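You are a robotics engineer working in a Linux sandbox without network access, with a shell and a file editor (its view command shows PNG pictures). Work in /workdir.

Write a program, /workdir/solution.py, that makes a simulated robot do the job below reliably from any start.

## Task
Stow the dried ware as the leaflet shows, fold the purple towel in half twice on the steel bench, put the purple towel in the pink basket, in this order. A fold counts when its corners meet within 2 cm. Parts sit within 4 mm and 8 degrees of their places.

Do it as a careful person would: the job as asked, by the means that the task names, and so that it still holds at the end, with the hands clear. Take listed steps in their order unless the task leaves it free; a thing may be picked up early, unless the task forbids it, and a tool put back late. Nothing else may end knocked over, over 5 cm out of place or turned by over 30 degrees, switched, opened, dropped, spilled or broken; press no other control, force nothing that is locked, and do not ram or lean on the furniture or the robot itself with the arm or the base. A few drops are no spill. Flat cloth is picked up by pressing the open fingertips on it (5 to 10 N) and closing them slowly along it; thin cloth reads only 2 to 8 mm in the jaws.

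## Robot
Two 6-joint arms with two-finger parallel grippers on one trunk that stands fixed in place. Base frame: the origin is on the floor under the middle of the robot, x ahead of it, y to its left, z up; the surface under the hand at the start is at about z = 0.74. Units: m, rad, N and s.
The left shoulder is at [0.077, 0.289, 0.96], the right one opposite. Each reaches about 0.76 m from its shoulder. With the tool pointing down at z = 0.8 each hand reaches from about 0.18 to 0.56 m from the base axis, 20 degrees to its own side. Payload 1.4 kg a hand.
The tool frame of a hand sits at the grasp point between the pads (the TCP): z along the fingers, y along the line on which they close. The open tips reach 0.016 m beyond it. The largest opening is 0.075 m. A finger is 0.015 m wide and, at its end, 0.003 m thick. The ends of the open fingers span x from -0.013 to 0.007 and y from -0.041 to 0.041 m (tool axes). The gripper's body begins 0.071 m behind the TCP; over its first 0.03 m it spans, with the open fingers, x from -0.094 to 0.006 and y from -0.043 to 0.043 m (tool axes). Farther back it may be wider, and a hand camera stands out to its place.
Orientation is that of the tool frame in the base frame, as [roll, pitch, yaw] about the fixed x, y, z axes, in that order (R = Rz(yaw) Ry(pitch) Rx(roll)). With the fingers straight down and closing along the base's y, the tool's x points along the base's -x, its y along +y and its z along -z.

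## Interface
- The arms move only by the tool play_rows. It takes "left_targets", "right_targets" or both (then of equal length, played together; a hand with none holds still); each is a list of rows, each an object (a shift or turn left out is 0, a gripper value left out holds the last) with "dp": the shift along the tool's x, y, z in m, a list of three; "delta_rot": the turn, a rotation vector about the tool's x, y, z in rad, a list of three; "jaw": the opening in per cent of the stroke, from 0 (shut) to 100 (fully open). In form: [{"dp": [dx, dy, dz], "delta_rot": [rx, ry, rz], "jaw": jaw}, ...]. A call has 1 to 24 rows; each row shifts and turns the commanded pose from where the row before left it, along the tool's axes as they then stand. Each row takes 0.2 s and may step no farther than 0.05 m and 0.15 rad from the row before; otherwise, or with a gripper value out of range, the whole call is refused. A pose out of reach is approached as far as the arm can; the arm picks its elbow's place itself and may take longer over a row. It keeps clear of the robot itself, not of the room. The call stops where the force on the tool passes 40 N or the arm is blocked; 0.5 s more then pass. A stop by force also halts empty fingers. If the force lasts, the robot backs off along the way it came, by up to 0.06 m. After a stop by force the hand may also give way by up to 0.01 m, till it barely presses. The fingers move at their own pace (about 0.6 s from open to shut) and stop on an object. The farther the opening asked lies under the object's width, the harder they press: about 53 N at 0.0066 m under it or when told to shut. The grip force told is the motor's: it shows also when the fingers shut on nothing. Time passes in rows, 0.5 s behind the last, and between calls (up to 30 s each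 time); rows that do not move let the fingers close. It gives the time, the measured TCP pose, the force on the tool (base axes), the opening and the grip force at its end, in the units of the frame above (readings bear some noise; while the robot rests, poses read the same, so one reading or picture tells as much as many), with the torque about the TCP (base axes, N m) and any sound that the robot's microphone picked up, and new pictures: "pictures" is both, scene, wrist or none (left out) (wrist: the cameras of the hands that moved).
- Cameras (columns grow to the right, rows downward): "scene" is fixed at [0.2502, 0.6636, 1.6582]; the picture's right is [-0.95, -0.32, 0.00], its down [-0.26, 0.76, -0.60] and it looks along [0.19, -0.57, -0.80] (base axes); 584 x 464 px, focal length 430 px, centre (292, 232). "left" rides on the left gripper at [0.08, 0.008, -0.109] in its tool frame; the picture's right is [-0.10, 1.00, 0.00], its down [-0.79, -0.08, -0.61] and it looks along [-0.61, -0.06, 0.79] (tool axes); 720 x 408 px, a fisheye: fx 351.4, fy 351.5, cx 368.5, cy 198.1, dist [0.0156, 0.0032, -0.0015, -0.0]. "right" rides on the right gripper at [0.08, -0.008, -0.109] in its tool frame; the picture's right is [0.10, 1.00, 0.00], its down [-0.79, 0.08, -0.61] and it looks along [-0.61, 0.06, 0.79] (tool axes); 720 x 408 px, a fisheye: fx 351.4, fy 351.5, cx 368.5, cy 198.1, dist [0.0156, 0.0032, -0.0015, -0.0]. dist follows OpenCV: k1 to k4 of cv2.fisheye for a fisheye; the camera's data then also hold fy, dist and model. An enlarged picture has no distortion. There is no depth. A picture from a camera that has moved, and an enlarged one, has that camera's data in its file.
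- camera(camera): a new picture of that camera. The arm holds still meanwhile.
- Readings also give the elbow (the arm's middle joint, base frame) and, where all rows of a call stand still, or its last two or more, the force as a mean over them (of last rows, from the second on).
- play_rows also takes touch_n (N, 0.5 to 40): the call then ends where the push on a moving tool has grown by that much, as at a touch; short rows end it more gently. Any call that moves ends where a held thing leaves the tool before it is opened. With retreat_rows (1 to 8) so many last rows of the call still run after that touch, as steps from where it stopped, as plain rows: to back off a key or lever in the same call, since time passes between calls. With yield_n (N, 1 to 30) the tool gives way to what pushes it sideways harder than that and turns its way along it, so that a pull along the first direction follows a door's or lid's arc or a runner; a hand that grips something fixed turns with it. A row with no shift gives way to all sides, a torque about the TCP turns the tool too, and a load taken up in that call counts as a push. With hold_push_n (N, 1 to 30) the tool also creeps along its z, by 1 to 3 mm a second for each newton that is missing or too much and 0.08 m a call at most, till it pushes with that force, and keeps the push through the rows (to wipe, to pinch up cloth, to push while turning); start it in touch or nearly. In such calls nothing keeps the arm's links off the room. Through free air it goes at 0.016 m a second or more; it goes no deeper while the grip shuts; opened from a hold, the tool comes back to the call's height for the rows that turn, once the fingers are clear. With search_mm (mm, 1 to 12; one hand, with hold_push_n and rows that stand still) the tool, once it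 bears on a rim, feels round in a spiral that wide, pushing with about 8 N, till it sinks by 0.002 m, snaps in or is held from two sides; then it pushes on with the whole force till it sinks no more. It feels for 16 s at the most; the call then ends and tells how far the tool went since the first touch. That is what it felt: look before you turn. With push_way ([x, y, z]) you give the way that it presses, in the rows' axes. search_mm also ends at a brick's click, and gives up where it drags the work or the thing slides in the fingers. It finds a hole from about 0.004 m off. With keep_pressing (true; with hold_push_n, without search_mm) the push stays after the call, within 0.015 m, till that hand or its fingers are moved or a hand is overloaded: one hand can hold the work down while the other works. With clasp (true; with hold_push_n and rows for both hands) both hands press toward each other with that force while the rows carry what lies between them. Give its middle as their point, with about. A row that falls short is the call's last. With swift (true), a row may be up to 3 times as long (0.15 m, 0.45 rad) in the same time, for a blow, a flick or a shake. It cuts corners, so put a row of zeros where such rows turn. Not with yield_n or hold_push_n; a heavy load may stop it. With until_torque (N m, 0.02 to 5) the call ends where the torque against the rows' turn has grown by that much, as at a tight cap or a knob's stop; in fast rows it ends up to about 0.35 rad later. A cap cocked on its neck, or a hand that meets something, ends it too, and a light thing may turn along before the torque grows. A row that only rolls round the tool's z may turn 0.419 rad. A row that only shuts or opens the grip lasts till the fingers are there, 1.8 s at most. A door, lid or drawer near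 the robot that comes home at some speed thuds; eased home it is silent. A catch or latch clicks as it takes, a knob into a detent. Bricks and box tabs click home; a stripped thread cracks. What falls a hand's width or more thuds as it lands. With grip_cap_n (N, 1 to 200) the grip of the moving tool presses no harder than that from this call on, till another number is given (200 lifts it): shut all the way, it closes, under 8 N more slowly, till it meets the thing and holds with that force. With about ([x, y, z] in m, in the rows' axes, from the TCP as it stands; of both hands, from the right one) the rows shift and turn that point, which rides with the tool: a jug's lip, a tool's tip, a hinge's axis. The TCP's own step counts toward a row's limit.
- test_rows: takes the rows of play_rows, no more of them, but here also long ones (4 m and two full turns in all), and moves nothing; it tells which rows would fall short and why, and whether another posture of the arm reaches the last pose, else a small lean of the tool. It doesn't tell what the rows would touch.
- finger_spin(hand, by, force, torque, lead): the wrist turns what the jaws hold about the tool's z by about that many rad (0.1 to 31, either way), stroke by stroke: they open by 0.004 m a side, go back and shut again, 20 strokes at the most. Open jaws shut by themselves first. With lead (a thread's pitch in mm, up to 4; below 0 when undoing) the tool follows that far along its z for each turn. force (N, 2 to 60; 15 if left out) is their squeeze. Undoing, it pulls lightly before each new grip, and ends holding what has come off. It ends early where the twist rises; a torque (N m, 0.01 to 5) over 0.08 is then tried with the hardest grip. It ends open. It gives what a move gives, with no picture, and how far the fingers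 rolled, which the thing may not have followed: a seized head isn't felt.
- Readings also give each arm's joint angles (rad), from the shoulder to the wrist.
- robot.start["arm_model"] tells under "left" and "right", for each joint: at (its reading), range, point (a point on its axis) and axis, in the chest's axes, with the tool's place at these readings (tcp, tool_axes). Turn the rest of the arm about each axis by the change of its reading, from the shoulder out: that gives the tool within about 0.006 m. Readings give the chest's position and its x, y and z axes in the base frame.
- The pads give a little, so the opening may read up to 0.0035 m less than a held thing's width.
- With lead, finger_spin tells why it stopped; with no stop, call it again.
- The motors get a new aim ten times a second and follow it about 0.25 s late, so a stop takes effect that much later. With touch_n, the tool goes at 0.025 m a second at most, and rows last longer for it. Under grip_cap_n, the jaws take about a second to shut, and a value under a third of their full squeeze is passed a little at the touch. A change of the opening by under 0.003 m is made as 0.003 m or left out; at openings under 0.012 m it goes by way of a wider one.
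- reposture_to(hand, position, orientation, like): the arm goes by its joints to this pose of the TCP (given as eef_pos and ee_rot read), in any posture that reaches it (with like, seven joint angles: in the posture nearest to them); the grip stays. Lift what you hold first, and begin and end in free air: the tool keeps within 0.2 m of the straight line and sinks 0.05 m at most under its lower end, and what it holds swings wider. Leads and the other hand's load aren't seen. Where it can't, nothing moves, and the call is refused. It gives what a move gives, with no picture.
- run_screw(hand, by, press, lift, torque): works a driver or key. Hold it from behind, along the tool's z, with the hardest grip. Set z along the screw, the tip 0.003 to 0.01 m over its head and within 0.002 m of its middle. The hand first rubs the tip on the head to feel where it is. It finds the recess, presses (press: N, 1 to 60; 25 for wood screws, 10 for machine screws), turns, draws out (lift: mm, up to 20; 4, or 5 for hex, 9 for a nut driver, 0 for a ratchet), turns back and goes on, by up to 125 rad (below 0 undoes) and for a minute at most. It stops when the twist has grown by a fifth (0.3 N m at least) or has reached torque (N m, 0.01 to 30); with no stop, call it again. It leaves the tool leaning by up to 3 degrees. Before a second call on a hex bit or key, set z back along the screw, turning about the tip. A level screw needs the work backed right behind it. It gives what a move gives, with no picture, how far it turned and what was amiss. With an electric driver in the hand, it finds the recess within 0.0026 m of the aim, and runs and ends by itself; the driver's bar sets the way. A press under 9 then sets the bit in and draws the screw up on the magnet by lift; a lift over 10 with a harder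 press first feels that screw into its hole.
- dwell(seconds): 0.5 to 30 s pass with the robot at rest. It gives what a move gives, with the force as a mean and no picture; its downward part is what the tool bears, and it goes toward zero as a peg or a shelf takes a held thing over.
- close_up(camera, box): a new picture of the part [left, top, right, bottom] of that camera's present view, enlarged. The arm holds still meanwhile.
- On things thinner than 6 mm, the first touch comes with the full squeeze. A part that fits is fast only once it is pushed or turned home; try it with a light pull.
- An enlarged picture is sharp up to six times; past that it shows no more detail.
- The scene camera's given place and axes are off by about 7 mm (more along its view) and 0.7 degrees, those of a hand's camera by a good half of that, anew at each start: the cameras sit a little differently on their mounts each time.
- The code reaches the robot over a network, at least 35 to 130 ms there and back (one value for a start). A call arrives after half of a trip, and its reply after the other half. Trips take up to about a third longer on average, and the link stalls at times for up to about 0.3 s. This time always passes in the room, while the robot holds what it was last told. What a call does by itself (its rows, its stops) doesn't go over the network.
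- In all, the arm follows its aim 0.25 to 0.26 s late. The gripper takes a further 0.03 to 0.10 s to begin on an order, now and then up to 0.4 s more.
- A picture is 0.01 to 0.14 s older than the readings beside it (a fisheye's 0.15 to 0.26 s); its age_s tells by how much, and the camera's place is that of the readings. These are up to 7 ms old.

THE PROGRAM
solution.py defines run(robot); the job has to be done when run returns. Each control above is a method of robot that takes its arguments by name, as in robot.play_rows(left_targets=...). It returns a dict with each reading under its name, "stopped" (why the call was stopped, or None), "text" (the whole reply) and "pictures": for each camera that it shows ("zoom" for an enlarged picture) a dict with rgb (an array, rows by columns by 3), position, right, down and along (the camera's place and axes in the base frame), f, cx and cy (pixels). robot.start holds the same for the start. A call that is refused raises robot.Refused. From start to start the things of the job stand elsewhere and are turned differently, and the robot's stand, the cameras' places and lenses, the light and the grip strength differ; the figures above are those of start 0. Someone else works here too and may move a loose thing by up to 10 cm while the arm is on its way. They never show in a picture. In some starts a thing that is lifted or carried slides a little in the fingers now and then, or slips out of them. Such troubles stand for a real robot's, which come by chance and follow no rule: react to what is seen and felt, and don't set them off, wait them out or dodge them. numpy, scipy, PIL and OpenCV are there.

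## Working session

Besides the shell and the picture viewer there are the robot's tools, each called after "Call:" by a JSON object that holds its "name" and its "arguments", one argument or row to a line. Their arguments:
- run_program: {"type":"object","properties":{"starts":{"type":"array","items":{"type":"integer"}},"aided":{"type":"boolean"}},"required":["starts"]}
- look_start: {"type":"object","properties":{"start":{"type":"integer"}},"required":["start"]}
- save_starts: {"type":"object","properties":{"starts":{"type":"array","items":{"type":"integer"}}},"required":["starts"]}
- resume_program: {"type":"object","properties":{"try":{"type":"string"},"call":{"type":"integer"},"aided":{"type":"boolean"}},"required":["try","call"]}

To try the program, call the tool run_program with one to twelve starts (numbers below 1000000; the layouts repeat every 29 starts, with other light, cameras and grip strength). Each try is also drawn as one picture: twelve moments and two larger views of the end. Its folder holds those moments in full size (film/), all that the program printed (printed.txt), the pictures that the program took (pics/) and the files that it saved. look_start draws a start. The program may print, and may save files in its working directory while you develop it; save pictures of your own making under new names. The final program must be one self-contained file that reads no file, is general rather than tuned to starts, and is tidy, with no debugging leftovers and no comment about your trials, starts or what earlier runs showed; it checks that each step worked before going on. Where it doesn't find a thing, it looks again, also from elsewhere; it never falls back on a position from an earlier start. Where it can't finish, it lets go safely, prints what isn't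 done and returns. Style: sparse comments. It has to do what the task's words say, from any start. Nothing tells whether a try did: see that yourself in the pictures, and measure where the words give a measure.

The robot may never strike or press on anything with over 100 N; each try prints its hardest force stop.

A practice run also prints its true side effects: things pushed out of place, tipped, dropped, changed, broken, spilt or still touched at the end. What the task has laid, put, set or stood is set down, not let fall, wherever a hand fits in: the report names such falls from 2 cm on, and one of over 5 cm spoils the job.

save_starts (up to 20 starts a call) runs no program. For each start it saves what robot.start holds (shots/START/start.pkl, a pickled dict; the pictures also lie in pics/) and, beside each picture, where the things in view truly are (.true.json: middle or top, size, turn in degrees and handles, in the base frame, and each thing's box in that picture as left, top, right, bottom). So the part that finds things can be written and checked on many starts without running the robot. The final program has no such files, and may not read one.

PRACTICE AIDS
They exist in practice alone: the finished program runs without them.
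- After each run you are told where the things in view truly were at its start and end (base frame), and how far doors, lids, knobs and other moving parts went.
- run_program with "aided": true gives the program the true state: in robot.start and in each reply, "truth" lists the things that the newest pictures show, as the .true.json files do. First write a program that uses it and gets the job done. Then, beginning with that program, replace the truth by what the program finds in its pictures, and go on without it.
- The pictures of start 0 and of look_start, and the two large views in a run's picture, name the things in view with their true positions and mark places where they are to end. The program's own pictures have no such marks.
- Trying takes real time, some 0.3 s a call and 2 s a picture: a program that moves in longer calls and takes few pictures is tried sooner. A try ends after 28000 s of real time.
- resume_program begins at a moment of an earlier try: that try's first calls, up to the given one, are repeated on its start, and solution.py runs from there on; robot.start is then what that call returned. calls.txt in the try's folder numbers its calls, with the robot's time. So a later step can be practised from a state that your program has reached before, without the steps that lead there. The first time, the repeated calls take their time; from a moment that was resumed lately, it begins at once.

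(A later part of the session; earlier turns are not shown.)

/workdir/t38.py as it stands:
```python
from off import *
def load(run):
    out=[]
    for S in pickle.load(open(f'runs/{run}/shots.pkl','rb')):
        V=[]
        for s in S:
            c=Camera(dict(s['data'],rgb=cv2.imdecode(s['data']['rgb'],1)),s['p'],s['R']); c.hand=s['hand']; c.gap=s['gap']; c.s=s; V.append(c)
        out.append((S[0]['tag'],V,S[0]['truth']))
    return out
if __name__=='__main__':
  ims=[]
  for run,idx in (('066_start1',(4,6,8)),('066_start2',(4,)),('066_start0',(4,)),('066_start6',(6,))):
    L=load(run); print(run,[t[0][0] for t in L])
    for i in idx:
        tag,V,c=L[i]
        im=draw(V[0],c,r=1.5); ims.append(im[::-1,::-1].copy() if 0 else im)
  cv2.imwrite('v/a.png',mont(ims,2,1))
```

```bash
cd /workdir; cat src/g_shape.py src/dev.py; cat e8.py; cat e9.py; cat e10.py; cat e7.py; cat t2.sh; cat t42.py
```

```text
SIDE = 0.275
AHEAD, ASIDE = vec(1, 0, 0), vec(0, 1, 0)


def pink(rgb):
    r, g, b = np.moveaxis(cv2.GaussianBlur(rgb, (0, 0), 1).astype(np.float32) + 4, -1, 0)
    return cv2.morphologyEx(((r > 1.35 * g) & (r > 1.1 * b) & (b > 0.95 * g) & (r > 45)).astype(np.uint8), cv2.MORPH_OPEN, np.ones((3, 3))) > 0


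def straight(points):
    """The middle of some points, the direction from the first to the last, and how far they stray from that line."""
    middle = points.mean(0)
    way = np.linalg.svd(points - middle, full_matrices=False)[2][0]
    return middle, way * np.sign(way @ (points[-1] - points[0])), np.abs(np.cross(points - middle, way)[:, 2]).max()


def crossing(a, way_a, b, way_b):
    return a + way_a * np.cross(b - a, way_b)[2] / (np.cross(way_a, way_b)[2] + 1e-12)


class Corner:
    """A corner of an outline, with the edges that leave it clockwise and anticlockwise."""

    def __init__(self, shape, index):
        (a, self.back, stray_a), (b, self.forth, stray_b) = (
            straight(shape.outline.take(index + s * np.arange(5, 29), 0, mode="wrap")) for s in (-1, 1))
        self.index, self.p = index, crossing(a, self.back, b, self.forth)
        self.angle = np.degrees(np.arccos(np.clip(self.back @ self.forth, -1, 1)))
        self.blunt = np.linalg.norm(shape.outline - self.p, axis=1).min()
        self.stray = max(stray_a, stray_b)
        self.raised = (np.linalg.norm(shape.disputed - self.p, axis=1) < 0.025).sum() * Shape.CELL ** 2 / 0.05
        self.doubt = abs(self.angle - 90) / 40 + (self.blunt + self.stray + self.raised) / 0.012


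class Shape:
    """The patch of a colour on a level: what some pictures show in that colour, and none in another."""

    CELL, HALF = 0.001, 300

    def __init__(self, views, around, colour=purple, z=BENCH + 0.003):
        self.origin = at(around, z) - self.HALF * self.CELL * vec(1, 1, 0)
        cells = self.places(np.dstack(np.indices((2 * self.HALF,) * 2)))
        yes, no = np.zeros((2, *cells.shape[:2]), bool)
        for view in views:
            u = view.project(cells)
            seen = view.sees(u) & (sample(view.room, u) > 0)
            coloured = sample(colour(view.rgb).astype(np.float32), u) > 0.5
            yes, no = yes | (seen & coloured), no | (seen & ~coloured)
        patch = cv2.morphologyEx((yes & ~no).astype(np.uint8), cv2.MORPH_CLOSE, np.ones((3, 3)))
        outline = max(cv2.findContours(patch, cv2.RETR_EXTERNAL, cv2.CHAIN_APPROX_NONE)[0], key=cv2.contourArea, default=None)
        self.area = 0.0 if outline is None else cv2.contourArea(outline) * self.CELL ** 2
        if self.area < 0.001:
            raise Again("it is not in view")
        filled = cv2.drawContours(np.zeros_like(patch), [outline], 0, 1, -1)
        self.middle = self.places(np.argwhere(filled).mean(0))
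        self.disputed = self.places(np.argwhere(yes & no & (filled == 0)))
        outline = ndimage.gaussian_filter1d(outline[:, 0, ::-1].astype(float), 1.5, axis=0, mode="wrap")
        length = np.r_[0, np.linalg.norm(np.diff(outline, axis=0), axis=1).cumsum()]
        outline = np.c_[[np.interp(np.arange(0, length[-1]), length, v) for v in outline.T]].T
        self.sure = ndimage.maximum_filter(no, 5)[tuple(outline.round().astype(int).T)]
        self.outline = self.places(outline)

    def places(self, cells):
        return self.origin + self.CELL * cells @ np.eye(3)[:2]

    def corners(self):
        """The outline's outward corners, anticlockwise."""
        before, after = (unit(np.roll(self.outline, 22 * s, 0) - np.roll(self.outline, 3 * s, 0)) for s in (1, -1))
        bend = np.arctan2(np.cross(after, before)[:, 2], -(before * after).sum(1))
        peaks = (bend > 0.8) & (bend == ndimage.maximum_filter1d(bend, 31, mode="wrap"))
        peaks &= ndimage.minimum_filter1d(self.sure, 45, mode="wrap")
        return [Corner(self, i) for i in np.flatnonzero(peaks)]

    def box(self):
        """The middle, axes and sides (the longer first) of the least rectangle around it."""
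        middle, sides, angle = cv2.minAreaRect(self.outline[:, :2].astype(np.float32))
        return at(middle, BENCH), about(UP, angle + 90 * (sides[0] < sides[1])), np.sort(sides)[::-1]

import pickle, os, time
np.set_printoptions(precision=4,suppress=True,linewidth=200)
LOGF=open('log.txt','w')
def log(*a):
    print(*a,file=LOGF,flush=True)
def state(b,tag='',arms=None):
    for a in arms or b.arms:
        p,R=a.pose; g=a.goal()
        log('%6.1f'%b.reply['time_s'],tag,a.side[0],p,'err',np.round((p-g[0])*1000,1),np.round(np.degrees(turn_of(R@g[1].T)),1),'F',a.force,'gap',a.gap,b.reply[a.side+'_grip_force'],b.reply['stopped'] or '')
def things(rep,name): return [t for t in rep.get('truth',[]) if name in t['name']]
class Tape:
    "records every call, so that a run can be replayed offline"
    def __init__(s,robot): s.r=robot; s.start=robot.start; s.calls=[]; s.Refused=robot.Refused; s.truth={}
    def __getattr__(s,name):
        def f(**k):
            r=getattr(s.r,name)(**k); s.calls.append((name,k,dict(r,pictures={c:dict(p,rgb=None) for c,p in r.get('pictures',{}).items()}))); s.last=r
            if r.get('stopped'): log('   STOP',name,r['stopped'])
            return r
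        return f
    def save(s): pickle.dump((s.start,s.calls),open('tape.pkl','wb'))
def szoom(robot,P,w):
    c=Camera(robot.start['pictures']['scene'])
    u,v=c.project(P); w=w*c.f[0]/np.linalg.norm(P-c.p); h=w*464/584
    u=np.clip(u,w/2,584-w/2); v=np.clip(v,h/2,464-h/2)
    return robot.close_up(camera='scene',box=[int(u-w/2),int(v-h/2),int(u+w/2),int(v+h/2)])
def wzoom(room,view,P,w):
    u,v=view.project(P); h=min(w,400); u=np.clip(u,w/2,720-w/2); v=np.clip(v,h/2,408-h/2)
    return View(room.robot.close_up(camera=view.arm.side,box=[int(u-w/2),int(v-h/2),int(u+w/2),int(v+h/2)])['pictures']['zoom'],view.arm)
def report(room):
    for a in room.body.arms:
        log(a.side,'off',np.degrees(a.x[:6]).round(2),'foot',(a.x[6:9]*1e3).round(1),np.degrees(a.x[9:11]).round(2),'mount',(a.x[11:14]*1e3).round(1),np.degrees(a.x[14:17]).round(2),'sag',np.degrees(a.x[17:]).round(2))
    log(' '.join(v.arm.side[0]+':'+''.join(t.kind.name[0] for t in v.marks) for v in room.views))
    log([(t.kind.name,*np.round(t.p[:2]*1e3).astype(int).tolist()) for t in room.things])
STANDXY=[]
def tr(rep,kind,near):
    for t in things(rep,'stand'): STANDXY[:]=[vec(*t['centre'][:2],.74)+(0,.1247,0)]
    T=things(rep,{'bowl':'bowl','small basin':'small nest','large basin':'large nest'}[kind.name])
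    if T and STANDXY:
        T=sorted(T,key=lambda t:np.linalg.norm(vec(*t['centre'])-near-(0,0,.2)) if dist(t['centre'],near)<.12 else 9)[:1]
        log('   TRUE',[(np.round((vec(*t['centre'])-STANDXY[0])*1e3,1).tolist(),t['tilt']) for t in T])

def tru(rep,last=2):
    for t in things(rep,'stand'): STANDXY[:]=[vec(*t['centre'][:2],.74)+(0,.1247,0)]
    T=[t for t in rep.get('truth',[]) if ('bowl' in t['name'] or 'basin' in t['name']) and STANDXY and dist(t['centre'],STANDXY[0])<.03]
    T.sort(key=lambda t:t['centre'][2]+(-.02 if 'large' in t['name'] else -.01 if 'small' in t['name'] else 0))
    return ' '.join('%s(%.0f %.0f %.0f|%d,%.0f)'%(t['name'][0].upper(),*((vec(*t['centre'])-STANDXY[0])*1e3-(0,0,t['size'][2]*500)),t['tilt'],(t['yaw']+11.25)%22.5-11.25) for t in T[-last:])
def checkpoint(name,robot,obj):
    room=obj if isinstance(obj,Room) else obj.room; r=room.robot
    room.robot=room.body.robot=room.body.left.robot=room.body.right.robot=None
    for v in room.views: v.shed()
    import types,sys
    class P(pickle.Pickler):
        def persistent_id(s,o):
            if isinstance(o,(type,Kind)):
                for k,v in G.items():
                    if v is o: return k
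    P(open(name+'.ck','wb')).dump(obj); log('checkpoint',name,len(robot.calls))
    room.robot=room.body.robot=room.body.left.robot=room.body.right.robot=r
def restore(path,robot):
    class U(pickle.Unpickler):
        def persistent_load(s,k): return G[k]
    obj=U(open(path,'rb')).load(); room=obj if isinstance(obj,Room) else obj.room
    room.robot=room.body.robot=room.body.left.robot=room.body.right.robot=robot
    return obj
G=globals()
def lnear(rep,p):
    T=things(rep,'ladle'); return min(T,key=lambda t:np.linalg.norm(vec(*t['centre'])-p)) if T else None
def ltru(rep,p):
    t=lnear(rep,p); return t and '(%.0f %.0f %.0f) yaw %d tilt %d'%(*(vec(*t['centre'])*1e3),t['yaw'],t['tilt'])
LCENTRE=vec(.09,0,.009)
def lerr(rep,l):
    t=lnear(rep,l.point(*LCENTRE))
    return t and 'err%s yaw %d/%d tilt %d/%.0f'%(((l.point(*LCENTRE)-t['centre'])*1e3).round(0),t['yaw'],bearing(l.R[:,0]),t['tilt'],np.degrees(np.arccos((l.R@CUP_AXES)[2,2])))
def htru(rep):
    for t in things(rep,'stand'): STANDXY[:]=[vec(*t['centre'][:2],.74)+(0,.1247,0)]
    return ' '.join('(%.0f %.0f %.0f|%d,%d)'%(*((vec(*t['centre'])-STANDXY[0])*1e3),t['yaw'],t['tilt']) for t in things(rep,'ladle') if t['centre'][2]>.82)
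def variant(tag):
    i=0
    while True:
        try: os.mkdir('/workdir/var/%s_%d'%(tag,i)); return i
        except FileExistsError: i+=1
def towel(rep,room):
    for t in things(rep,'stand'): STANDXY[:]=[vec(*t['centre'][:2],.74)+(0,.1242,0)]
    T=things(rep,'towel')
    if T: return np.array(T[0]['own_corners'])+at(room.stand.p-STANDXY[0],0),T[0]
    return None,None
def tlog(tag,rep,room):
    c,t=towel(rep,room)
    log('%6.1f'%room.body.reply['time_s'],tag,t and ' | '.join('%.0f %.0f %.0f'%tuple((p-(0,0,.74))*1e3) for p in c)+' open %.2f top %.0f'%(t['lies_open'],(t['top_z']-.74)*1e3),'gap',*['%.1f'%(a.gap*1e3) for a in room.body.arms]); return c
def resumed(robot,path):
    room=restore(path,robot); b=room.body; b.take(robot.start)
    for a in b.arms: a.aim=a.read_pose()
    STANDXY[:]=[room.sxy]; return room
def tipzoom(room,arm,w=260,name=None):
    cam=Camera(dict(rgb=np.zeros((408,720,3)),f=351.4,cx=360,cy=204,dist=[.0156,.0032,-.0015,0]),*arm.camera_in_hand()); u,v=cam.project(vec(0,0,.012))
    return room.robot.close_up(camera=arm.side,box=[int(u-w/2),int(max(0,v-w/2)),int(u+w/2),int(max(0,v-w/2)+w)])
TUNE={}; SHOTS=[]
def keep(tag,job,views,shape):
    c=tlog(tag,job.room.robot.last,job.room) if tag=='see' else towel(job.room.robot.last,job.room)[0]
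    if tag=='see' and c is not None: log('   GAPS',gaps(c))
    SHOTS.append([dict(tag=tag,data=dict(v.data,rgb=cv2.imencode('.png',v.rgb)[1]),p=v.p,R=v.R,hand=v.hand,gap=v.gap,truth=c,around=shape.middle) for v in views])
def gaps(c):
    d=np.linalg.norm((c[:,None]-c)[...,:2],axis=2)
    return ' '.join('%s%s(%.0f %.0f %.0f)'%('ABCD'[i],'ABCD'[j],*((c[j]-c[i])*1e3)) for i in range(4) for j in range(i+1,4) if d[i,j]<.07)
def rel(tag,p,job,way,across,which):
    c=towel(job.room.robot.last,job.room)[0]
    if c is not None: log('   REL',tag,' '.join('%s(%.0f %.0f %.0f)'%(k,(c['ABCD'.index(k)]-p)@way*1e3,(c['ABCD'.index(k)]-p)@across*1e3,(c['ABCD'.index(k)][2]-.74)*1e3) for k in which))
def own(job,facing):
    c,t=towel(job.room.robot.last,job.room); R=about(UP,-facing-90)
    return t and ' '.join('%s(%.0f %.0f %.0f)'%('ABCD'[j],*(R@(c[j]-c[0])*1e3)) for j in (1,2,3))+' top %.0f MAX %.0f'%((t['top_z']-.74)*1e3,np.linalg.norm(c[:,None]-c,axis=2).max()*1e3)
def peek(job,arm,P,az,tilt,distance=.16,w=150):
    "a close side view of a place"
    p,R=job.room.vantage(arm,P,tool(az,tilt),distance,28)
    job.travel(arm,p,R,.86,jaw=OPEN,rest=3); v=job.room.snap(arm); u=v.project(P); h=w
    x,y=np.clip(u[0],w/2,720-w/2),np.clip(u[1],h/2,408-h/2)
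    return job.room.robot.close_up(camera=arm.side,box=[int(x-w/2),int(y-h/2),int(x+w/2),int(y+h/2)])
def ytru(rep,thing):
    T=[t for t in rep.get('truth',[]) if ('bowl' in t['name'] or 'basin' in t['name'])]
    if not T or thing.kind is LADLE: return ''
    t=min(T,key=lambda t:np.linalg.norm(vec(*t['centre'])-thing.point(0,0,.027)))
    return 'yawerr %.1f'%((t['yaw']-bearing(thing.R[:,0])+11.25)%22.5-11.25)
def quick(room):
    "clears the left tray without looking"
    st=Stacking(room); b=room.body; arm=b.left; st.park(b.right); st.look_at_ring(arm,24,-90)
    for i,t in enumerate(sorted([t for t in room.all_of(BOWL) if t.p[1]>room.stand.p[1]],key=lambda t:dist(t.p,room.stand.p))):
        seat=at(room.stand.p,BENCH+.012+.012*i); high=BENCH+.08+.012*i
        p,R=pinch_pose(t,*st.plan(arm,t,seat))
        st.travel(arm,p-.03*R[:,2]+.02*UP,R,.88,jaw=AJAR+.008,rest=2); t=st.relocate(room.look(arm),t); p,R=pinch_pose(t,*st.plan(arm,t,seat))
        b.move({arm:[(p-.02*R[:,2],R),(p,R)]},step=.015,rest=1); b.grip([arm],0,3)
        held=(BOWL,R.T@(t.p-p),R.T@t.R); room.forget(t); arm.burden=.2
        first=st.holding(arm,held,at(t.p,high)); spin=st.best_spin(arm,held,seat,high); last=st.holding(arm,held,at(seat,high),spin)
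        b.move({arm:[first,last,st.holding(arm,held,seat+.006*UP,spin)]},step=.03,rest=1)
        b.grip([arm],.016,1); arm.burden=0; b.move({arm:[(arm.goal()[0]-.025*arm.R[:,2],None),(arm.goal()[0]-.03*arm.R[:,2]+.04*UP,None)]},step=.02)
    st.park(arm)
def run(robot):
  robot=Tape(robot); T0=time.time(); TUNE.update(F); V=variant(CK); TUNE.update(X['v'][V%len(X['v'])]); log(V,X['v'][V%len(X['v'])])
  try:
    b=Robot(robot); room=surveyed(b)
    for c in robot.calls: towel(c[2],room)
    room.sxy=STANDXY[0]
    quick(room); b.dwell(); checkpoint('room',robot,room)
    Folding(room).run()
  except (Again,GiveUp) as e: log('END',e,b.reply['text'][b.reply['text'].find('hand out')-6:][:200])
  finally: log('wall',time.time()-T0,'cpu',time.process_time()); robot.save(); pickle.dump(SHOTS,open('shots.pkl','wb'))
def run(robot):
  robot=Tape(robot); TUNE.update(F); TUNE.update(X); robot.last=robot.start
  try:
    room=resumed(robot,'/workdir/runs/%s/room.ck'%CK); b=room.body; job=Folding(room); log(X,'rim',job.rim)
    b.dwell(); c=tlog('start',b.reply,room)
    class P: depth=.03; margin=.014
    ps=[P(),P()]; ps[0].arm,ps[1].arm=b.arms
    job.fold_over(ps,(c[1],c[0])); b.dwell(); log(gaps(tlog('end',b.reply,room)))
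  except (Again,GiveUp) as e: log('END',e)
def run(robot):
  robot=Tape(robot); TUNE.update(F); TUNE.update(X); robot.last=robot.start
  try:
    room=resumed(robot,'/workdir/runs/%s/room.ck'%CK); b=room.body; job=Folding(room); log(X,'rim',job.rim)
    b.dwell(); c=tlog('start',b.reply,room); log(own(job,-90))
    held=job.clamp(c.mean(0),TUNE['al3'],4); arm=b.left
    job.carry({arm: [(held + vec(0, y, z), rolled(52)) for y, z in ((-0.01, 0.04), (-0.04, 0.11), (-0.04, 0.17))]}, step=0.015, rest=2); log(own(job,-90))
  except (Again,GiveUp) as e: log('END',e,b.reply['text'][-300:])
def run(robot):
  robot=Tape(robot); T0=time.time()
  try:
    b=Robot(robot); room=surveyed(b); report(room)
    for c in robot.calls: tru(c[2]); towel(c[2],room)
    room.sxy=STANDXY[0]
    st=Stacking(room); st.run(); log('END1',tru(robot.last,9),b.reply['time_s'],time.time()-T0)
    h=Hanging(room); h.run(); log('END2',htru(robot.last),b.reply['time_s'],time.time()-T0)
    job=Folding(room); job.park(b.right); job.park(b.left); b.dwell(); checkpoint('room',robot,room)
    T={tuple(np.round(t['centre'],2)):t for c in robot.calls for t in things(c[2],'tray')}
    log('END3',[(((t.p-room.stand.p)*1e3).round(1),round(bearing(t.R[:,0]),1)) for t in room.all_of(TRAY)],[(((vec(*t['centre'])-room.sxy)*1e3).round(1),t['yaw'],t['size']) for t in T.values()])
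    peek(job,b.left,room.stand.point(-.3,.105,.008),0,35,.14,120)
  except (Again,GiveUp) as e: log('END',e,b.reply['text'][b.reply['text'].find('hand out')-6:][:200])
  finally: log('wall',time.time()-T0,'cpu',time.process_time()); robot.save()
#!/bin/bash
n=${1:-$(ls runs | tail -1 | cut -c1-3)}
for d in $(for x in runs/${n}_*; do echo "$(head -1 $x/log.txt | cut -d' ' -f1) $x"; done | sort -n | cut -d' ' -f2); do echo "== ${d:5} $(head -1 $d/log.txt | cut -c1-70)"; sed -n '/ far \[/,$p;/END/p' $d/log.txt | grep -E "${2:-GAPS|REL (gap|end|depth|far)|CYC (bef|aft)|AGAIN|END|slide| len }" | sed -e 's/^ *//' -e 's/GAPS //' -e 's/REL //' -e 's/CYC //' -e 's/^far \[.*\] \([0-9.]* [0-9.]* len\)/far \1/' | cut -c1-130; done; date
from t39 import *
def tri(views,near):
    A,b=np.zeros((3,3)),np.zeros(3); ds=[]
    for v in views:
        k=min(Shape([v],near,z=BENCH+.01).corners(),key=lambda k:dist(k.p,near)); r=unit(k.p-v.p); M=np.eye(3)-np.outer(r,r); A+=M; b+=M@v.p; ds.append(k.doubt)
    return np.linalg.solve(A,b),np.round(ds,1)
for run in sorted(glob.glob('runs/069_*')):
    try: L=load(run[5:])
    except Exception: continue
    for i,(tag,V,c) in enumerate(L[:-1]):
        if tag=='corner' and c is not None and c[2,2]>.83 and V[0].p[1]>c[:,1].mean() and L[i+1][0]=='corner':
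            vs=[prep(V[0]),prep(L[i+1][1][0])]
            try: (b,db),(a,da)=tri(vs,c[1]),tri(vs,c[0])
            except Exception as e: print(e); continue
            print(run[-3:],'z %.0f'%((c[1,2]-.74)*1e3),'B',((b-c[1])*1e3).round(0),db,'A',((a-c[0])*1e3).round(0),da,'len %.0f %.0f'%(1e3*np.linalg.norm(a-b),1e3*np.linalg.norm(c[0]-c[1])))
```

```bash
cd /workdir; cat src/d_room.py; sed -n 1,135p src/e_ware.py
```

```text
WARE = {BOWL: BOWLS, LARGE_BASIN: 1, SMALL_BASIN: 1}
SURE = {BOWL: 0.62, SMALL_BASIN: 0.42, LARGE_BASIN: 0.42}
CLEAR = {BOWL: 0.47, SMALL_BASIN: 0.21, LARGE_BASIN: 0.21, LADLE: 0.25}
STANDING, ASKEW = vec(0.004, 0.004, 0.001, 0.015, 0.015, 1e-5), vec(0.004, 0.004, 0.005, 0.08, 0.08, 1e-5)


def hand_points(p, R, gap):
    """Points on a hand's outside: those of the fingers, and those of its body and camera."""
    finger = np.array([[0, 3, 16], [6, 7, -12], [-22, 5, -12], [8, 17, -40], [-38, 12, -40], [8, 24, -68], [-50, 22, -68]]) * 1e-3
    body = [(x, y, z) for x in (0.006, -0.045, -0.094) for y in (-0.05, 0, 0.05) for z in (-0.07, -0.11)]
    body += [(x, y, z) for x in (0.05, 0.098) for y in (-0.024, 0.024) for z in (-0.095, -0.135)]
    body += [(x, y, z) for x in (-0.005, -0.085) for y in (-0.04, 0.04) for z in (-0.17, -0.24)]
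    fingers = np.concatenate([(finger + vec(0, gap / 2, 0)) * (1, s, 1) for s in (1, -1)])
    return p + fingers @ R.T, p + np.array(body) @ R.T


class Room:
    """What the cameras have shown: things that stand still serve as landmarks for the arms' calibration."""

    def __init__(self, body):
        self.body, self.robot = body, body.robot
        self.views, self.things = [], []
        self.fixed, self.stand, self.left_bound = 0, None, np.inf
        self.cloth = np.zeros((0, 2))

    def all_of(self, kind):
        return [t for t in self.things if t.kind is kind]

    def snap(self, arm):
        return View(self.robot.camera(camera=arm.side)["pictures"][arm.side], arm)

    def mark(self, view, reach, others=()):
        others = [*self.things, *others]
        for thing in self.things:
            view.marks.pop(thing, None)
            if thing.landmark and np.linalg.norm(thing.p - view.p) < 0.8:
                marks, count = view.trace(thing, reach, others)
                close = (np.abs(view.misfit(thing, marks)[0]) < 0.5 * reach).sum()
                if close >= max(8, 0.45 * count):
                    view.marks[thing] = marks

    def take_in(self, view, doubt=0.02, others=()):
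        """Adds a picture: finds where it was taken from, and improves the calibration by it."""
        view.align([t for t in self.things if t.landmark and np.linalg.norm(t.p - view.p) < 0.8], [*self.things, *others], doubt)
        self.mark(view, 3, others)
        for old in self.views[:-6] if self.fixed else ():
            old.shed()
        self.views = self.views[:self.fixed] + self.views[self.fixed:][-30:] + [view]
        adjust(self.views, (30, 10, 3, 1) if doubt > 0.03 else (6, 2))
        self.mark(view, 2, others)
        adjust(self.views, (1,))
        view.arm.slack = view.x
        return view

    def look(self, arm, others=()):
        return self.take_in(self.snap(arm), others=others)

    def locate(self, view, kind, around, span=0.14):
        """A vessel that is not on the list, at or near a place, as this picture shows it; or None."""
        seen = Thing(kind, around, spread=STANDING)
        if view.polish(seen, self.things) > CLEAR[kind] and seen.tilt < 3.5 and self.free(seen.p, 0.09):
            return seen
        for _, guess in view.spot(kind, at(around, BENCH + 0.01), span, LOOSE, self.things, heights=(0.01, 0.01), most=5):
            seen = Thing(kind, guess.p, guess.R, ASKEW)
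            if self.free(seen.p, 0.09) and view.polish(seen, self.things) > CLEAR[kind]:
                return seen
        return None

    def ground(self, p, radius):
        """The height of the flat support under a disc; None if the disc lies over an edge or the towel."""
        if len(self.cloth) and np.linalg.norm(self.cloth - p[:2], axis=1).min() < radius + 0.015:
            return None
        plates = [(t, vec(0, 0, 0), vec(0.17, 0.16), TRAY_FLOOR) for t in self.all_of(TRAY)]
        for thing, middle, half, z in [*plates, (self.stand, vec(0, -0.1245, 0), vec(0.098, 0.2225), BENCH + 0.005)]:
            beyond = (np.abs((p - thing.p) @ thing.R - middle)[:2] - half).max()
            if beyond < radius + 0.004:
                return z if beyond < -radius - 0.012 else None
        return BENCH

    def clearance(self, points, skip=()):
        """About how far the nearest of these points stays from the bench and what stands on it."""
        gaps = [points[:, 2] - BENCH - 0.008, np.maximum(points[:, 0] - 0.11, np.abs(points[:, 1]) - 0.24),
                self.left_bound - points[:, 1]]
        for thing in self.things:
            if thing.kind.radius and thing not in skip:
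                gaps.append(np.maximum(np.linalg.norm((points - thing.p)[:, :2], axis=1) - thing.kind.radius,
                                       points[:, 2] - thing.p[2] - thing.kind.height))
        local = (points - self.stand.p) @ self.stand.R
        for a, b in (*POSTS, RAIL, *PEGS):
            t = ((local - a) @ (b - a) / ((b - a) @ (b - a))).clip(0, 1)
            gaps.append(np.linalg.norm(local - a - t[:, None] * (b - a), axis=1) - 0.015)
        return np.min(gaps)

    def find_fingers(self, view):
        """The fingers' outline tells how the camera sits on its mount."""
        arm, fingers = view.arm, Thing(FINGERS, np.zeros(3))
        fingers.outline = finger_outline(view.gap)
        if not any(v.arm is arm for v in self.views):
            trials = grid(*[(0.0135, 0.0015)] * 3)
            arm.x[11:14] -= trials[view.votes(fingers, trials, 2).argmax(), :3] @ view.hand[1]
            view.update()
        view.marks[fingers] = view.trace(fingers, 3)[0]
        view.mask()

    def explore(self, view):
        """Takes in a picture of an arm that is not calibrated yet, and the bowls that it shows."""
        count = sum(v.arm is view.arm and len(v.marks) > 1 for v in self.views)
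        self.find_fingers(view)
        if count:
            self.take_in(view, (0.08, 0.06, 0.045)[min(count, 3) - 1])
        else:
            self.views.append(view)
        if len(self.all_of(BOWL)) < BOWLS or not count:
            for share, seen in view.spot(BOWL, at(view.p + 0.25 * view.R[:, 2], TRAY_FLOOR), 0.35, LOOSE, self.things,
                                         step=0.008, heights=(0.02, 0.02)):
                seen = Thing(BOWL, seen.p, seen.R, ASKEW)
                if (share > 0.7 and np.linalg.norm(seen.p - view.p) < 0.5 and self.free(seen.p, 0.11)
                        and view.polish(seen, self.things) > CLEAR[BOWL]):
                    marks = view.trace(seen, 2, self.things)[0]
                    self.things.append(Thing(BOWL, at(seen.p, TRAY_FLOOR)))
                    view.marks[self.things[-1]] = marks
            adjust(self.views, (30, 10, 3, 1))
        view.maps = {}
        return [t for t in view.marks if t.kind is BOWL]

    def free(self, places, room):
        out = np.ones(np.shape(places)[:-1], bool)
        for thing in self.things:
            if thing.kind.discs:
                out &= np.linalg.norm((places - thing.p)[..., :2], axis=-1) > room
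        return out

    def vote(self, views, kind, around, span, step=0.006, turns=None, R=None, room=0.0):
        """The best place for a thing by several pictures, fitted to them; with its agreement."""
        thing = Thing(kind, at(around, kind.foot), R, ROUND if turns is None else ON_BENCH)
        trials = grid((span[0], step), (span[1], step), None, None, None, turns)
        trials = trials[self.free(thing.p + trials[:, :3], room)]
        places, score = thing.p + trials[:, :3], np.zeros(len(trials))
        for view in views:
            near = np.linalg.norm(places - view.p, axis=1) < 0.6
            near &= view.sees(view.project(places), -1000 * np.abs(kind.outline[:, :2]).max())
            if near.any():
                score[near] += np.maximum(view.votes(thing, trials[near], 4, 32) - 0.25, 0)
        best = 0.0, np.zeros(6)
        for _ in range(3):
            thing.x = thing.mean = trials[score.argmax()]
            score[np.linalg.norm(trials[:, :2] - thing.x[:2], axis=1) < 2.5 * step] = 0
            best = max(best, (self.refit(views, thing), thing.x), key=lambda f: f[0])
        share, thing.x = best
        thing.mean = thing.x * (1, 1, 0, 0, 0, 1)
        return thing, share

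    def refit(self, views, thing, reaches=(10, 6, 3, 2)):
        """Fits one thing to several pictures; gives the share of its visible outline that agrees."""
        views = [v for v in views if np.linalg.norm(thing.p - v.p) < 0.6]
        for reach in reaches:
            traced = [(v, v.trace(thing, reach, self.things)[0]) for v in views]
            for _ in range(2):
                sums = [v.normal_equations(thing, marks, 0.6 * reach) for v, marks in traced]
                A, b = sum(s[0] for s in sums) + np.zeros((6, 6)), sum(s[1] for s in sums) + np.zeros(6)
                T = thing.twists * thing.spread
                thing.x = thing.x - thing.spread * np.linalg.solve(
                    T.T @ A @ T + np.eye(6), T.T @ b + (thing.x - thing.mean) / thing.spread)
        return self.agreement(views, thing)

    def agreement(self, views, thing):
        shares = np.array([v.agreement(thing, self.things) for v in views if np.linalg.norm(thing.p - v.p) < 0.6] + [(0, 0.1)])
        return shares[:, 0] @ shares[:, 1] / max(shares[:, 1].sum(), 0.6)

    def forget(self, thing):
        self.things.remove(thing)
        for view in self.views:
            view.marks.pop(thing, None)

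    def take_stock(self):
        """Drops what was wrongly taken for a bowl, and seeks missing ware in the pictures so far."""
        for bowl in self.all_of(BOWL):
            if self.agreement(self.views, bowl) < 0.45:
                self.forget(bowl)
        for kind, count in WARE.items():
            while len(self.all_of(kind)) < count and self.seek(kind, (0.4, -0.1), (0.26, 0.66), SURE[kind], room=0.115):
                pass
        return all(len(self.all_of(kind)) >= count for kind, count in WARE.items())

    def settle(self):
        for reach in (3, 2):
            for view in self.views:
                self.mark(view, reach)
            adjust(self.views, (reach / 2,) * 2)

    def vantage(self, arm, target, R, distance=0.3, above=20):
        """A hand's pose from which its camera sees the target just over the fingertips."""
        ray = vec(-np.sin(np.radians(38 - above)), 0, np.cos(np.radians(38 - above)))
        return target - R @ (arm.mount[0] + distance * ray), R

    def seek(self, kind, around, span, least, views=None, **search):
        """Adds a thing if the pictures so far show it clearly."""
        thing, share = self.vote(views or self.views, kind, around, span, **search)
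        if share < least:
            return None
        self.things.append(thing)
        self.settle()
        return thing

    def ware_middles(self):
        """For each arm that has ware on its side: the middle of that ware."""
        places = {arm: [t.p for t in self.things if t.kind.discs and t.p[1] * arm.sign > 0] for arm in self.body.arms}
        return {arm: at(np.mean(p, axis=0), BENCH + 0.04) for arm, p in places.items() if p}

    def tour(self, poses):
        self.body.move({arm: [pose] for arm, pose in poses.items()}, rest=3, jaw=OPEN)
        for arm in poses:
            self.explore(self.snap(arm))

    def survey(self, swing=0):
        """Finds the ware, the trays and the stand, and calibrates both arms on them; swing varies the views."""
        arms, middles = self.body.arms, {}
        for arm in arms:
            arm.x, arm.slack = arm.mean.copy(), np.zeros(6)
        for places in (((0.25, 0.24), (0.22, -0.46)), ((0.3, 0.33), (0.2, -0.58)), ((0.3, 0.15), (0.3, -0.35))):
            if len(middles) < 2:
                self.tour({arm: (at(p, 0.98), tool(0, 0, swing)) for arm, p in zip(arms, places) if arm not in middles})
                middles = self.ware_middles()
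        if len(middles) < 2:
            raise Again("no bowls were found")
        for tilt, roll, distance in ((22, -75, 0.29), (8, 35, 0.33), (20, -20, 0.3)):
            self.tour({arm: self.vantage(arm, p, tool(arm.azimuth(p), tilt, roll * arm.sign + swing), distance)
                       for arm, p in middles.items()})
            self.take_stock()
            middles.update(self.ware_middles())
        for arm, p in middles.items():
            self.seek(TRAY, p, (0.12, 0.12), 0.6, [v for v in self.views if v.arm is arm], step=0.008, turns=(0.2, 0.05))
        middle = np.mean([p[1] for p in middles.values()])
        self.tour({arm: (vec(0.37, middle + 0.17 * arm.sign, 0.96), tool(-20 * arm.sign, 15, swing)) for arm in arms})
        ring, share = self.vote(self.views[-4:], RING, (0.6, middle), (0.15, 0.3), room=0.12)
        if share > 0.5:
            self.stand = self.seek(STAND, ring.p, (0.003, 0.003), 0.3, step=0.003, turns=(0.3, 0.01))
        if self.stand is None or len(self.all_of(BOWL)) < BOWLS - 1:
            raise Again("the stand and the ware were not found")
        self.fixed = len(self.views)
        self.left_bound = max(t.p[1] for t in self.all_of(BOWL)) + 0.095
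        cloth = np.concatenate([v.on_level(np.argwhere(purple(v.rgb)[::4, ::4])[:, ::-1] * 4, BENCH + 0.01)[:, :2]
                                for v in self.views[-2:]])
        self.cloth = cloth[np.linalg.norm(cloth - np.median(cloth, axis=0), axis=1) < 0.22] if len(cloth) else cloth


# For a pinch on the rim: its radius and height, the slope of the wall, how deep the tips go, and the mass.
PINCH = {BOWL: (0.0595, 0.053, 22, 0.009, 0.2),
         SMALL_BASIN: (0.0745, 0.05, 42, 0.02, 0.1),
         LARGE_BASIN: (0.0885, 0.056, 42, 0.024, 0.15)}
ORDER = [LARGE_BASIN, SMALL_BASIN] + [BOWL] * BOWLS
SEATS = 0.008, 0.012, 0.016
# The ware nests as deep as the leaflet shows only if it is turned by whole facets.
BOWL_STEP, FACET = 0.01, 22.5
# Radius and height of the rim's inner edge, and of its outer one.
RIMS = {BOWL: ((0.0575, 0.052), (0.061, 0.052)),
        SMALL_BASIN: ((0.0675, 0.0475), (0.079, 0.049)),
        LARGE_BASIN: ((0.0815, 0.053), (0.093, 0.0546))}
# How far a vessel, and a ladle, may have moved in the fingers: from the usual to a bad slide.
SLIPS = (((0.0015, 0.0012, 0.0015, 0.04, 0.04, 0.02), (0.003, 0.0015, 0.004, 0.12, 0.15, 0.03), (0.005, 0.002, 0.006, 0.12, 0.4, 0.05)),
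         ((0.002, 0.0006, 0.0007, 0.03, 0.04, 0.01), (0.006, 0.001, 0.002, 0.08, 0.15, 0.03), (0.012, 0.001, 0.003, 0.15, 0.4, 0.05)))
AJAR, FORK = 0.032, 0.056
TRIES = 5


def upright(axis):
    """The least turn that makes an axis vertical."""
    return turn(unit(np.cross(axis, UP)) * np.arccos(np.clip(axis[2], -1, 1)))


def limited(v, most):
    return v * min(1, most / (np.linalg.norm(v) + 1e-12))


def pinch_pose(thing, azimuth, side, lean):
    """The hand's pose for a pinch on the rim of a vessel."""
    radius, height, slope, depth, _ = PINCH[thing.kind]
    square = tool(azimuth + 180, slope, 90 * side)
    R = square @ about((0, 1, 0), lean)
    p = radius * heading(azimuth) + height * UP + depth * square[:, 2] - TIP * R[:, 2] + 0.003 * R[:, 0]
    tipped = upright(thing.R[:, 2]).T if thing.tilt > 2 else np.eye(3)
    return thing.p + tipped @ p, tipped @ R


class Job:
    """What the steps share: the robot, the room and ways through it."""

    def __init__(self, room):
        self.room, self.body = room, room.body

    def other(self, arm):
        return self.body.left if arm is self.body.right else self.body.right

    def nearest_arm(self, p):
        return min(self.body.arms, key=lambda arm: dist(arm.foot, p))

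    def travel(self, arm, p, R, over=0.9, **options):
        """Goes up, across and down to a pose."""
        start, R0 = arm.goal()
        path = [(at(start, over), R0)] if start[2] < over - 0.01 and dist(start, p) > 0.03 else []
        if p[2] < over - 0.01 and dist(start, p) > 0.03:
            path.append((at(p, over), R))
        self.body.move({arm: [*path, (p, R)]}, **options)

    def park(self, arm, **options):
        if dist(arm.p, (0.26, 0.33 * arm.sign)) > 0.02:
            self.travel(arm, vec(0.26, 0.33 * arm.sign, 0.97), tool(), 0.95, **options)

    def withdraw(self, arm):
        """Lets go where the hand is, and backs out along the fingers."""
        arm.burden, arm.aim = 0, arm.read_pose()
        with suppress(Again):
            self.body.grip([arm], min(arm.gap + 0.012, OPEN))
        for way in (-0.04 * arm.R[:, 2], 0.04 * UP):
            with suppress(Again):
                self.body.shift(arm, way, step=0.012)

    def in_hand(self, arm, view, held):
        """The held thing (kind, place and axes in the hand), measured anew."""
        (p, R), (kind, offset, axes) = view.hand, held
        fits = []
        for spread, first in zip(SLIPS[kind is LADLE], (2500, 12000, 30000)):
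            thing = Thing(kind, p + R @ offset, R @ axes, vec(*spread), (p + 0.01 * R[:, 2], R))
            fits.append((view.polish(thing, first=first) - 0.01 * len(fits), thing))
            if fits[-1][0] > CLEAR[kind] + 0.1 * (kind is LADLE):
                break
        clear, thing = max(fits, key=lambda f: f[0])
        log('   in hand', ytru(self.room.robot.last, thing), np.round([f[0] for f in fits], 2), (thing.x[:3] * 1e3).round(1), np.degrees(thing.x[3:]).round(1), 'tilt %.1f' % thing.tilt, arm.gap)
        if arm.gap < 0.0012 or clear < 0.6 * CLEAR[kind]:
            raise Again("it is not in the hand")
        return kind, R.T @ (thing.p - p), R.T @ thing.R

    def carried(self, arm, held):
        p, R = arm.pose
        return Thing(held[0], p + R @ held[1], R @ held[2])

    def view_of(self, arm, target, aside=0, distance=0.27):
        """Takes the hand's camera to a place from which it sees a target."""
        self.park(self.other(arm))
        for tilt in range(10, 71, 10):
            p, R = self.room.vantage(arm, target, tool(arm.azimuth(target) + aside, tilt), distance)
            if self.ease(arm, p, R, OPEN) < 1:
                self.travel(arm, p, R, 0.93, jaw=OPEN, rest=3)
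                return self.room.look(arm)
        return None

    def ease(self, arm, p, R, gap, skip=(), back=0.0, spare=0.06):
        """How well a pose suits: 0 is best, above 1 it cannot be taken."""
        reach = min(arm.spare(p, R), arm.spare(p + back * UP, R))
        if reach < spare:
            return 9.0
        fingers, body = hand_points(p, R, gap)
        room = min(self.room.clearance(fingers, skip), self.room.clearance(body) - 0.004)
        inner = dist(p - 0.2 * R[:, 2], arm.foot)
        if room < 0.002 or inner < 0.13:
            return 9.0
        return 0.35 * max(0, 1 - reach / 0.3) + 0.4 * max(0, 1 - room / 0.015) + 0.2 * max(0, 1 - inner / 0.2)


class Stacking(Job):
    """Nests the basins and bowls on the stand's ring."""

    def __init__(self, room):
        super().__init__(room)
        self.stack, self.upset = [], []
        self.last_seen, self.dropped = room.stand.p, False

    def offset(self, thing):
        return at(thing.point(0, 0, 0.04) - self.room.stand.p, 0)

    def seat(self):
        """Where the foot of the next vessel belongs."""
        axis, level = self.room.stand.p, len(self.stack)
        if level < 3:
            return at(axis, BENCH + SEATS[level])
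        off, usual = limited(self.offset(self.stack[-1]), 0.008), BENCH + SEATS[2] + BOWL_STEP * (level - 3)
        z = usual + 0.7 * np.clip(self.stack[-1].p[2] - usual, -0.004, 0.006)
        return at(axis + off - limited(off, 0.0015), z + BOWL_STEP)
```

```bash
cd /workdir; cat t43.py; cat t39.py; cat ed.py; cat l4.sh; sed -n 1,140p src/c_sight.py
```

```text
import pickle,sys,glob,numpy as np
np.set_printoptions(precision=1,suppress=True,linewidth=200)
for run in sorted(sum([glob.glob('runs/%s_*'%a) for a in sys.argv[1:]],[])):
    try: start,calls=pickle.load(open('%s/tape.pkl'%run,'rb'))
    except Exception: continue
    last=None; out=[]
    for i,(n,k,r) in enumerate(calls):
        T=[t for t in r.get('truth',[]) if 'tray' in t['name'] and t['centre'][1]>0.1]
        if T:
            p=np.array(T[0]['centre'][:2])*1e3
            if last is not None and abs(p-last[1]).max()>.9: out.append('%d-%d %s %s'%(last[0],i,p-last[1],{a:b for a,b in k.items() if a=='hold_push_n'}))
            last=i,p
    print(run[5:],last and last[0],len(calls),out)
from t38 import *
def prep(c): c.zoom=1; View.mask(c); return c
if __name__=='__main__':
  for run in sorted(glob.glob('runs/066_*')):
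    L=load(run[5:]); room=restore(run+'/room.ck',None); rim=max(t.p[1] for t in room.all_of(TRAY))-.155; print(run)
    seen=set()
    for tag,V,c in L:
        if tag=='corner' and len(V)==2 and c is not None and (k:=tuple(c[0].round(4))) not in seen:
            seen.add(k); V=[prep(v) for v in V]; low=c[np.argsort(c[:,2])[:2]]; low=low[np.argsort(-low[:,1])]; out=[]; P=[]
            for v,t,z in zip(V,low,(.008,.003)):
                k=min(Shape([v],t,z=BENCH+z).corners(),key=lambda k:dist(k.p,t)); P.append(k.p)
                out.append('err %s doubt %.2f ang %.0f'%(((k.p-t)*1e3).round(0),k.doubt,k.angle))
            print('  over %.0f'%((low[0,1]-rim)*1e3),*out,'len %.0f'%(dist(*P)*1e3))
def sub(path, a, b, n=1):
    s=open(path).read(); assert s.count(a)>=1, (path,a); open(path,'w').write(s.replace(a,b) if n==0 else s.replace(a,b,n))
def between(path, a, b, new):
    s=open(path).read(); i=s.index(a); j=len(s) if b is None else s.index(b,i); open(path,'w').write(s[:i]+new+s[j:])
#!/bin/bash
# l4.sh cols width top bottom : zooms of the last run, cropped
d=$(ls -d runs/* | tail -1); echo $d; cat $d/log.txt | sed -e 's/^ *//' -e 's/REL //' | cut -c1-150; python3 - $d $@ <<'G'
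import sys,glob,cv2
from mont import mont
d=sys.argv[1]; a=[float(x) for x in sys.argv[2:]]+[3,380,0,1][len(sys.argv)-2:]
fs=sorted(glob.glob(d+'/pics/*zoom.png')); ims=[]; w=int(a[1])
for f in fs:
    im=cv2.imread(f); im=(255*(im/255.)**.7).astype('uint8'); im=cv2.resize(im,(w,int(w*im.shape[0]/im.shape[1])),interpolation=cv2.INTER_AREA)
    im=cv2.copyMakeBorder(im,0,w,0,0,cv2.BORDER_CONSTANT)[:w]; ims.append(im[int(a[2]*w):int(a[3]*w)])
if ims: cv2.imwrite('v/a.png',mont(ims,int(a[0]),1,labels=[f[-12:-9] for f in fs]))
G
date


# How red, green and blue change from the inside of an edge to its outside.
ANY, BRIGHTER, DARKER = vec(0, 0, 0), vec(0.33, 0.33, 0.33), vec(-0.33, -0.33, -0.33)
INTO_BLUE, OUT_OF_BLUE = vec(-1.3, 0, 0.8), vec(1.3, 0, -0.8)


def wire(points, sense=ANY, tube=0.0):
    """Outline rows (point, tangent, sense, tube radius) along a chain of points, the inside to its left."""
    a, b = np.asarray(points[:-1], float), np.asarray(points[1:], float)
    return np.c_[(a + b) / 2, unit(b - a), np.tile(np.r_[sense, tube], (len(a), 1))]


def line(a, b, sense=ANY, tube=0.0, step=0.012):
    return wire(np.linspace(a, b, max(1, round(np.linalg.norm(np.subtract(b, a)) / step)) + 1), sense, tube)


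def rod(a, b, tube, step=0.012):
    return np.r_[line(a, b, ANY, tube, step), line(b, a, ANY, tube, step)]


def circle(radius, z, sense=ANY, tube=0.0, count=48):
    a = np.linspace(0, 2 * np.pi, count + 1)
    r = radius / np.cos(np.pi / count)
    return wire(np.c_[r * np.cos(a), r * np.sin(a), np.full(len(a), z)], sense, tube)


def oblong(length, width, z, corner, sense=ANY, tube=0.0, step=0.015):
    x, y = length / 2, width / 2
    ends = [((x, corner - y), (x, y - corner)), ((x - corner, y), (corner - x, y)),
            ((-x, y - corner), (-x, corner - y)), ((corner - x, -y), (x - corner, -y))]
    return np.concatenate([line(at(a, z), at(b, z), sense, tube, step) for a, b in ends])


def finger_outline(gap):
    rows = []
    for s in (1, -1):
        points = (FINGER + vec(0, gap / 2, 0)) * (1, s, 1)
        rows += [line(a, b, BRIGHTER, step=0.003) for a, b in zip(points[::s][:-1], points[::s][1:])]
    return np.concatenate(rows)


FINGER = np.array([[77, 168, -400], [73, 114, -260], [64, 66, -120], [64, 41, 20], [52, 25, 160], [52, 0, 160],
                   [-51, 0, 160], [-153, 0, 60], [-388, 0, -300]]) * 1e-4
FINGER_HULL = np.r_[FINGER, np.array([[8, 21, -52], [8, 24, -68], [8, 0, -72], [-60, 0, -68], [-30, 22, -68]]) * 1e-3]
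PALM_HULL = np.array([[x, y, z] for x in (0.006, -0.1) for y in (-0.052, 0.052) for z in (-0.068, -0.13)])


class Kind:
    """A sort of thing: its outline about the middle of its foot, the finer one that shows from close by,
    and the discs (radius, height) by which it hides others."""

    def __init__(self, name, outline, foot=BENCH, discs=(), detail=None, size=(0, 0)):
        self.name, self.outline, self.foot, self.discs = name, outline, foot, discs
        self.detail = outline if detail is None else detail
        self.radius, self.height = discs[0] if discs else size


def basin(name, radius, height, floor):
    """A steel basin shows both sides of its rim's bead, its flange's inner edge and rings on its floor."""
    flange = circle(radius - 0.0098, height - 0.002)
    outline = np.r_[circle(radius, height, BRIGHTER, -0.0012), circle(radius, height, DARKER, 0.0012, 24),
                    flange[::2], circle(floor, 0.0014, DARKER)]
    detail = np.r_[circle(radius, height, ANY, -0.0012), circle(radius, height, ANY, 0.0012), flange, circle(floor, 0.0014),
                   circle(1.113 * floor, 0.0052)[::2], circle(0.44 * floor, 0.0014)[::2], circle(0.531 * floor, 0.0014)[::2]]
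    return Kind(name, outline, TRAY_FLOOR, ((radius + 0.001, height + 0.001), (0.75 * radius, height / 2), (floor, 0)), detail)


def moved(rows, p, R):
    return np.c_[p + rows[:, :3] @ R.T, rows[:, 3:6] @ R.T, rows[:, 6:]]


def cup_outline(count):
    return moved(circle(CUP_RADIUS, 0, count=count), CUP_AT, CUP_AXES)


def ladle_outline(step):
    corners = np.r_[HANDLE * (1, -1, 1), HANDLE[::-1]]
    a = np.linspace(0, 2 * np.pi, round(0.08 / step) + 1)
    handle = [line(p, q, step=step) for p, q in zip(corners[:-1], corners[1:])]
    handle.append(wire(np.c_[0.008 * np.cos(a), 0.0046 * np.sin(a), 0 * a]))
    return np.r_[moved(np.concatenate(handle), HOLE, HANDLE_AXES), cup_outline(round(0.3 / step))]


TRAY_FLOOR = BENCH + 0.004
BOWL = Kind("bowl", circle(0.0582, 0.0525, INTO_BLUE), TRAY_FLOOR, ((0.061, 0.053), (0.053, 0.03), (0.036, 0.008)),
            circle(0.0593, 0.0525, INTO_BLUE, -0.001, 96))
SMALL_BASIN = basin("small basin", 0.0777, 0.0493, 0.0439)
LARGE_BASIN = basin("large basin", 0.0916, 0.0546, 0.0513)
RING = Kind("ring", np.r_[circle(0.0572, 0.0075, DARKER), circle(0.0615, 0.0085, BRIGHTER)])
# The stand's axes have their origin in the ring.
POSTS = [(vec(0.075, y, 0.01), vec(0.075, y, 0.26)) for y in (-0.102, -0.337)]
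RAIL = vec(0.075, -0.116, 0.275), vec(0.075, -0.323, 0.275)
PEGS = [(vec(0.075, y, 0.275), vec(0.019, y, 0.281)) for y in (-0.137, -0.217, -0.297)]
STAND = Kind("stand", np.concatenate([RING.outline, *[rod(a, b, 0.005, 0.018) for a, b in (*POSTS, RAIL)],
                                      *[rod(0.8 * a + 0.2 * b, b, 0.002, 0.007) for a, b in PEGS],
                                      line((-0.0988, 0.09, 0.003), (-0.0988, -0.34, 0.003), BRIGHTER, step=0.015)]))
# A ladle's axes are those in which it lies, with the origin under its cup and x toward its hole.
CUP_AT, CUP_AXES, CUP_RADIUS = vec(0, 0, 0.0232), about((0, 1, 0), 20.5), 0.0361
HOLE, HANDLE_AXES = vec(0.2063, 0, 0.003), about((0, 1, 0), 2.7)
HANDLE = np.array([[-168, 80, 0], [-158, 50, 0], [-95, 51, 0], [-70, 65, 0], [-45, 86, 0], [-25, 99, 0], [-8, 104, 0],
                   [8, 101, 0], [12.3, 75, 0], [14.1, 25, 0]]) * (1e-3, 1e-4, 0)
CUP = Kind("cup", cup_outline(32))
LADLE = Kind("ladle", ladle_outline(0.012), TRAY_FLOOR, detail=ladle_outline(0.004), size=(0.037, 0.036))
TRAY = Kind("tray", oblong(0.33, 0.31, 0.006, 0.02, OUT_OF_BLUE, 0.005))
ON_BENCH, ROUND = vec(0.1, 0.1, 0.0005, 1e-5, 1e-5, 0.3), vec(0.1, 0.1, 0.0005, 1e-5, 1e-5, 1e-5)
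LOOSE = vec(0.1, 0.1, 0.02, 0.06, 0.06, 1e-5)


class Thing:
    """Something seen; x is its shift and turn, in a frame (pivot, axes), from where it was first taken to be."""

    def __init__(self, kind, p, R=None, spread=ROUND, frame=None):
        self.kind, self.outline, self.landmark = kind, kind.outline, True
        self.base = np.asarray(p, float), np.eye(3) if R is None else R
        self.origin, self.axes = frame or (self.base[0], np.eye(3))
        self.x, self.mean, self.spread = np.zeros(6), np.zeros(6), spread

    @property
    def pivot(self):
        return self.origin + self.axes @ self.x[:3]

    @property
    def p(self):
        return self.pivot + turn(self.axes @ self.x[3:]) @ (self.base[0] - self.origin)

    @property
    def R(self):
        return turn(self.axes @ self.x[3:]) @ self.base[1]

    @property
    def tilt(self):
        return np.degrees(np.arccos(min(self.R[2, 2], 1)))

    @property
    def twists(self):
        return twists(self.pivot, self.axes)

    def point(self, *local):
        return self.p + self.R @ vec(*local)
```

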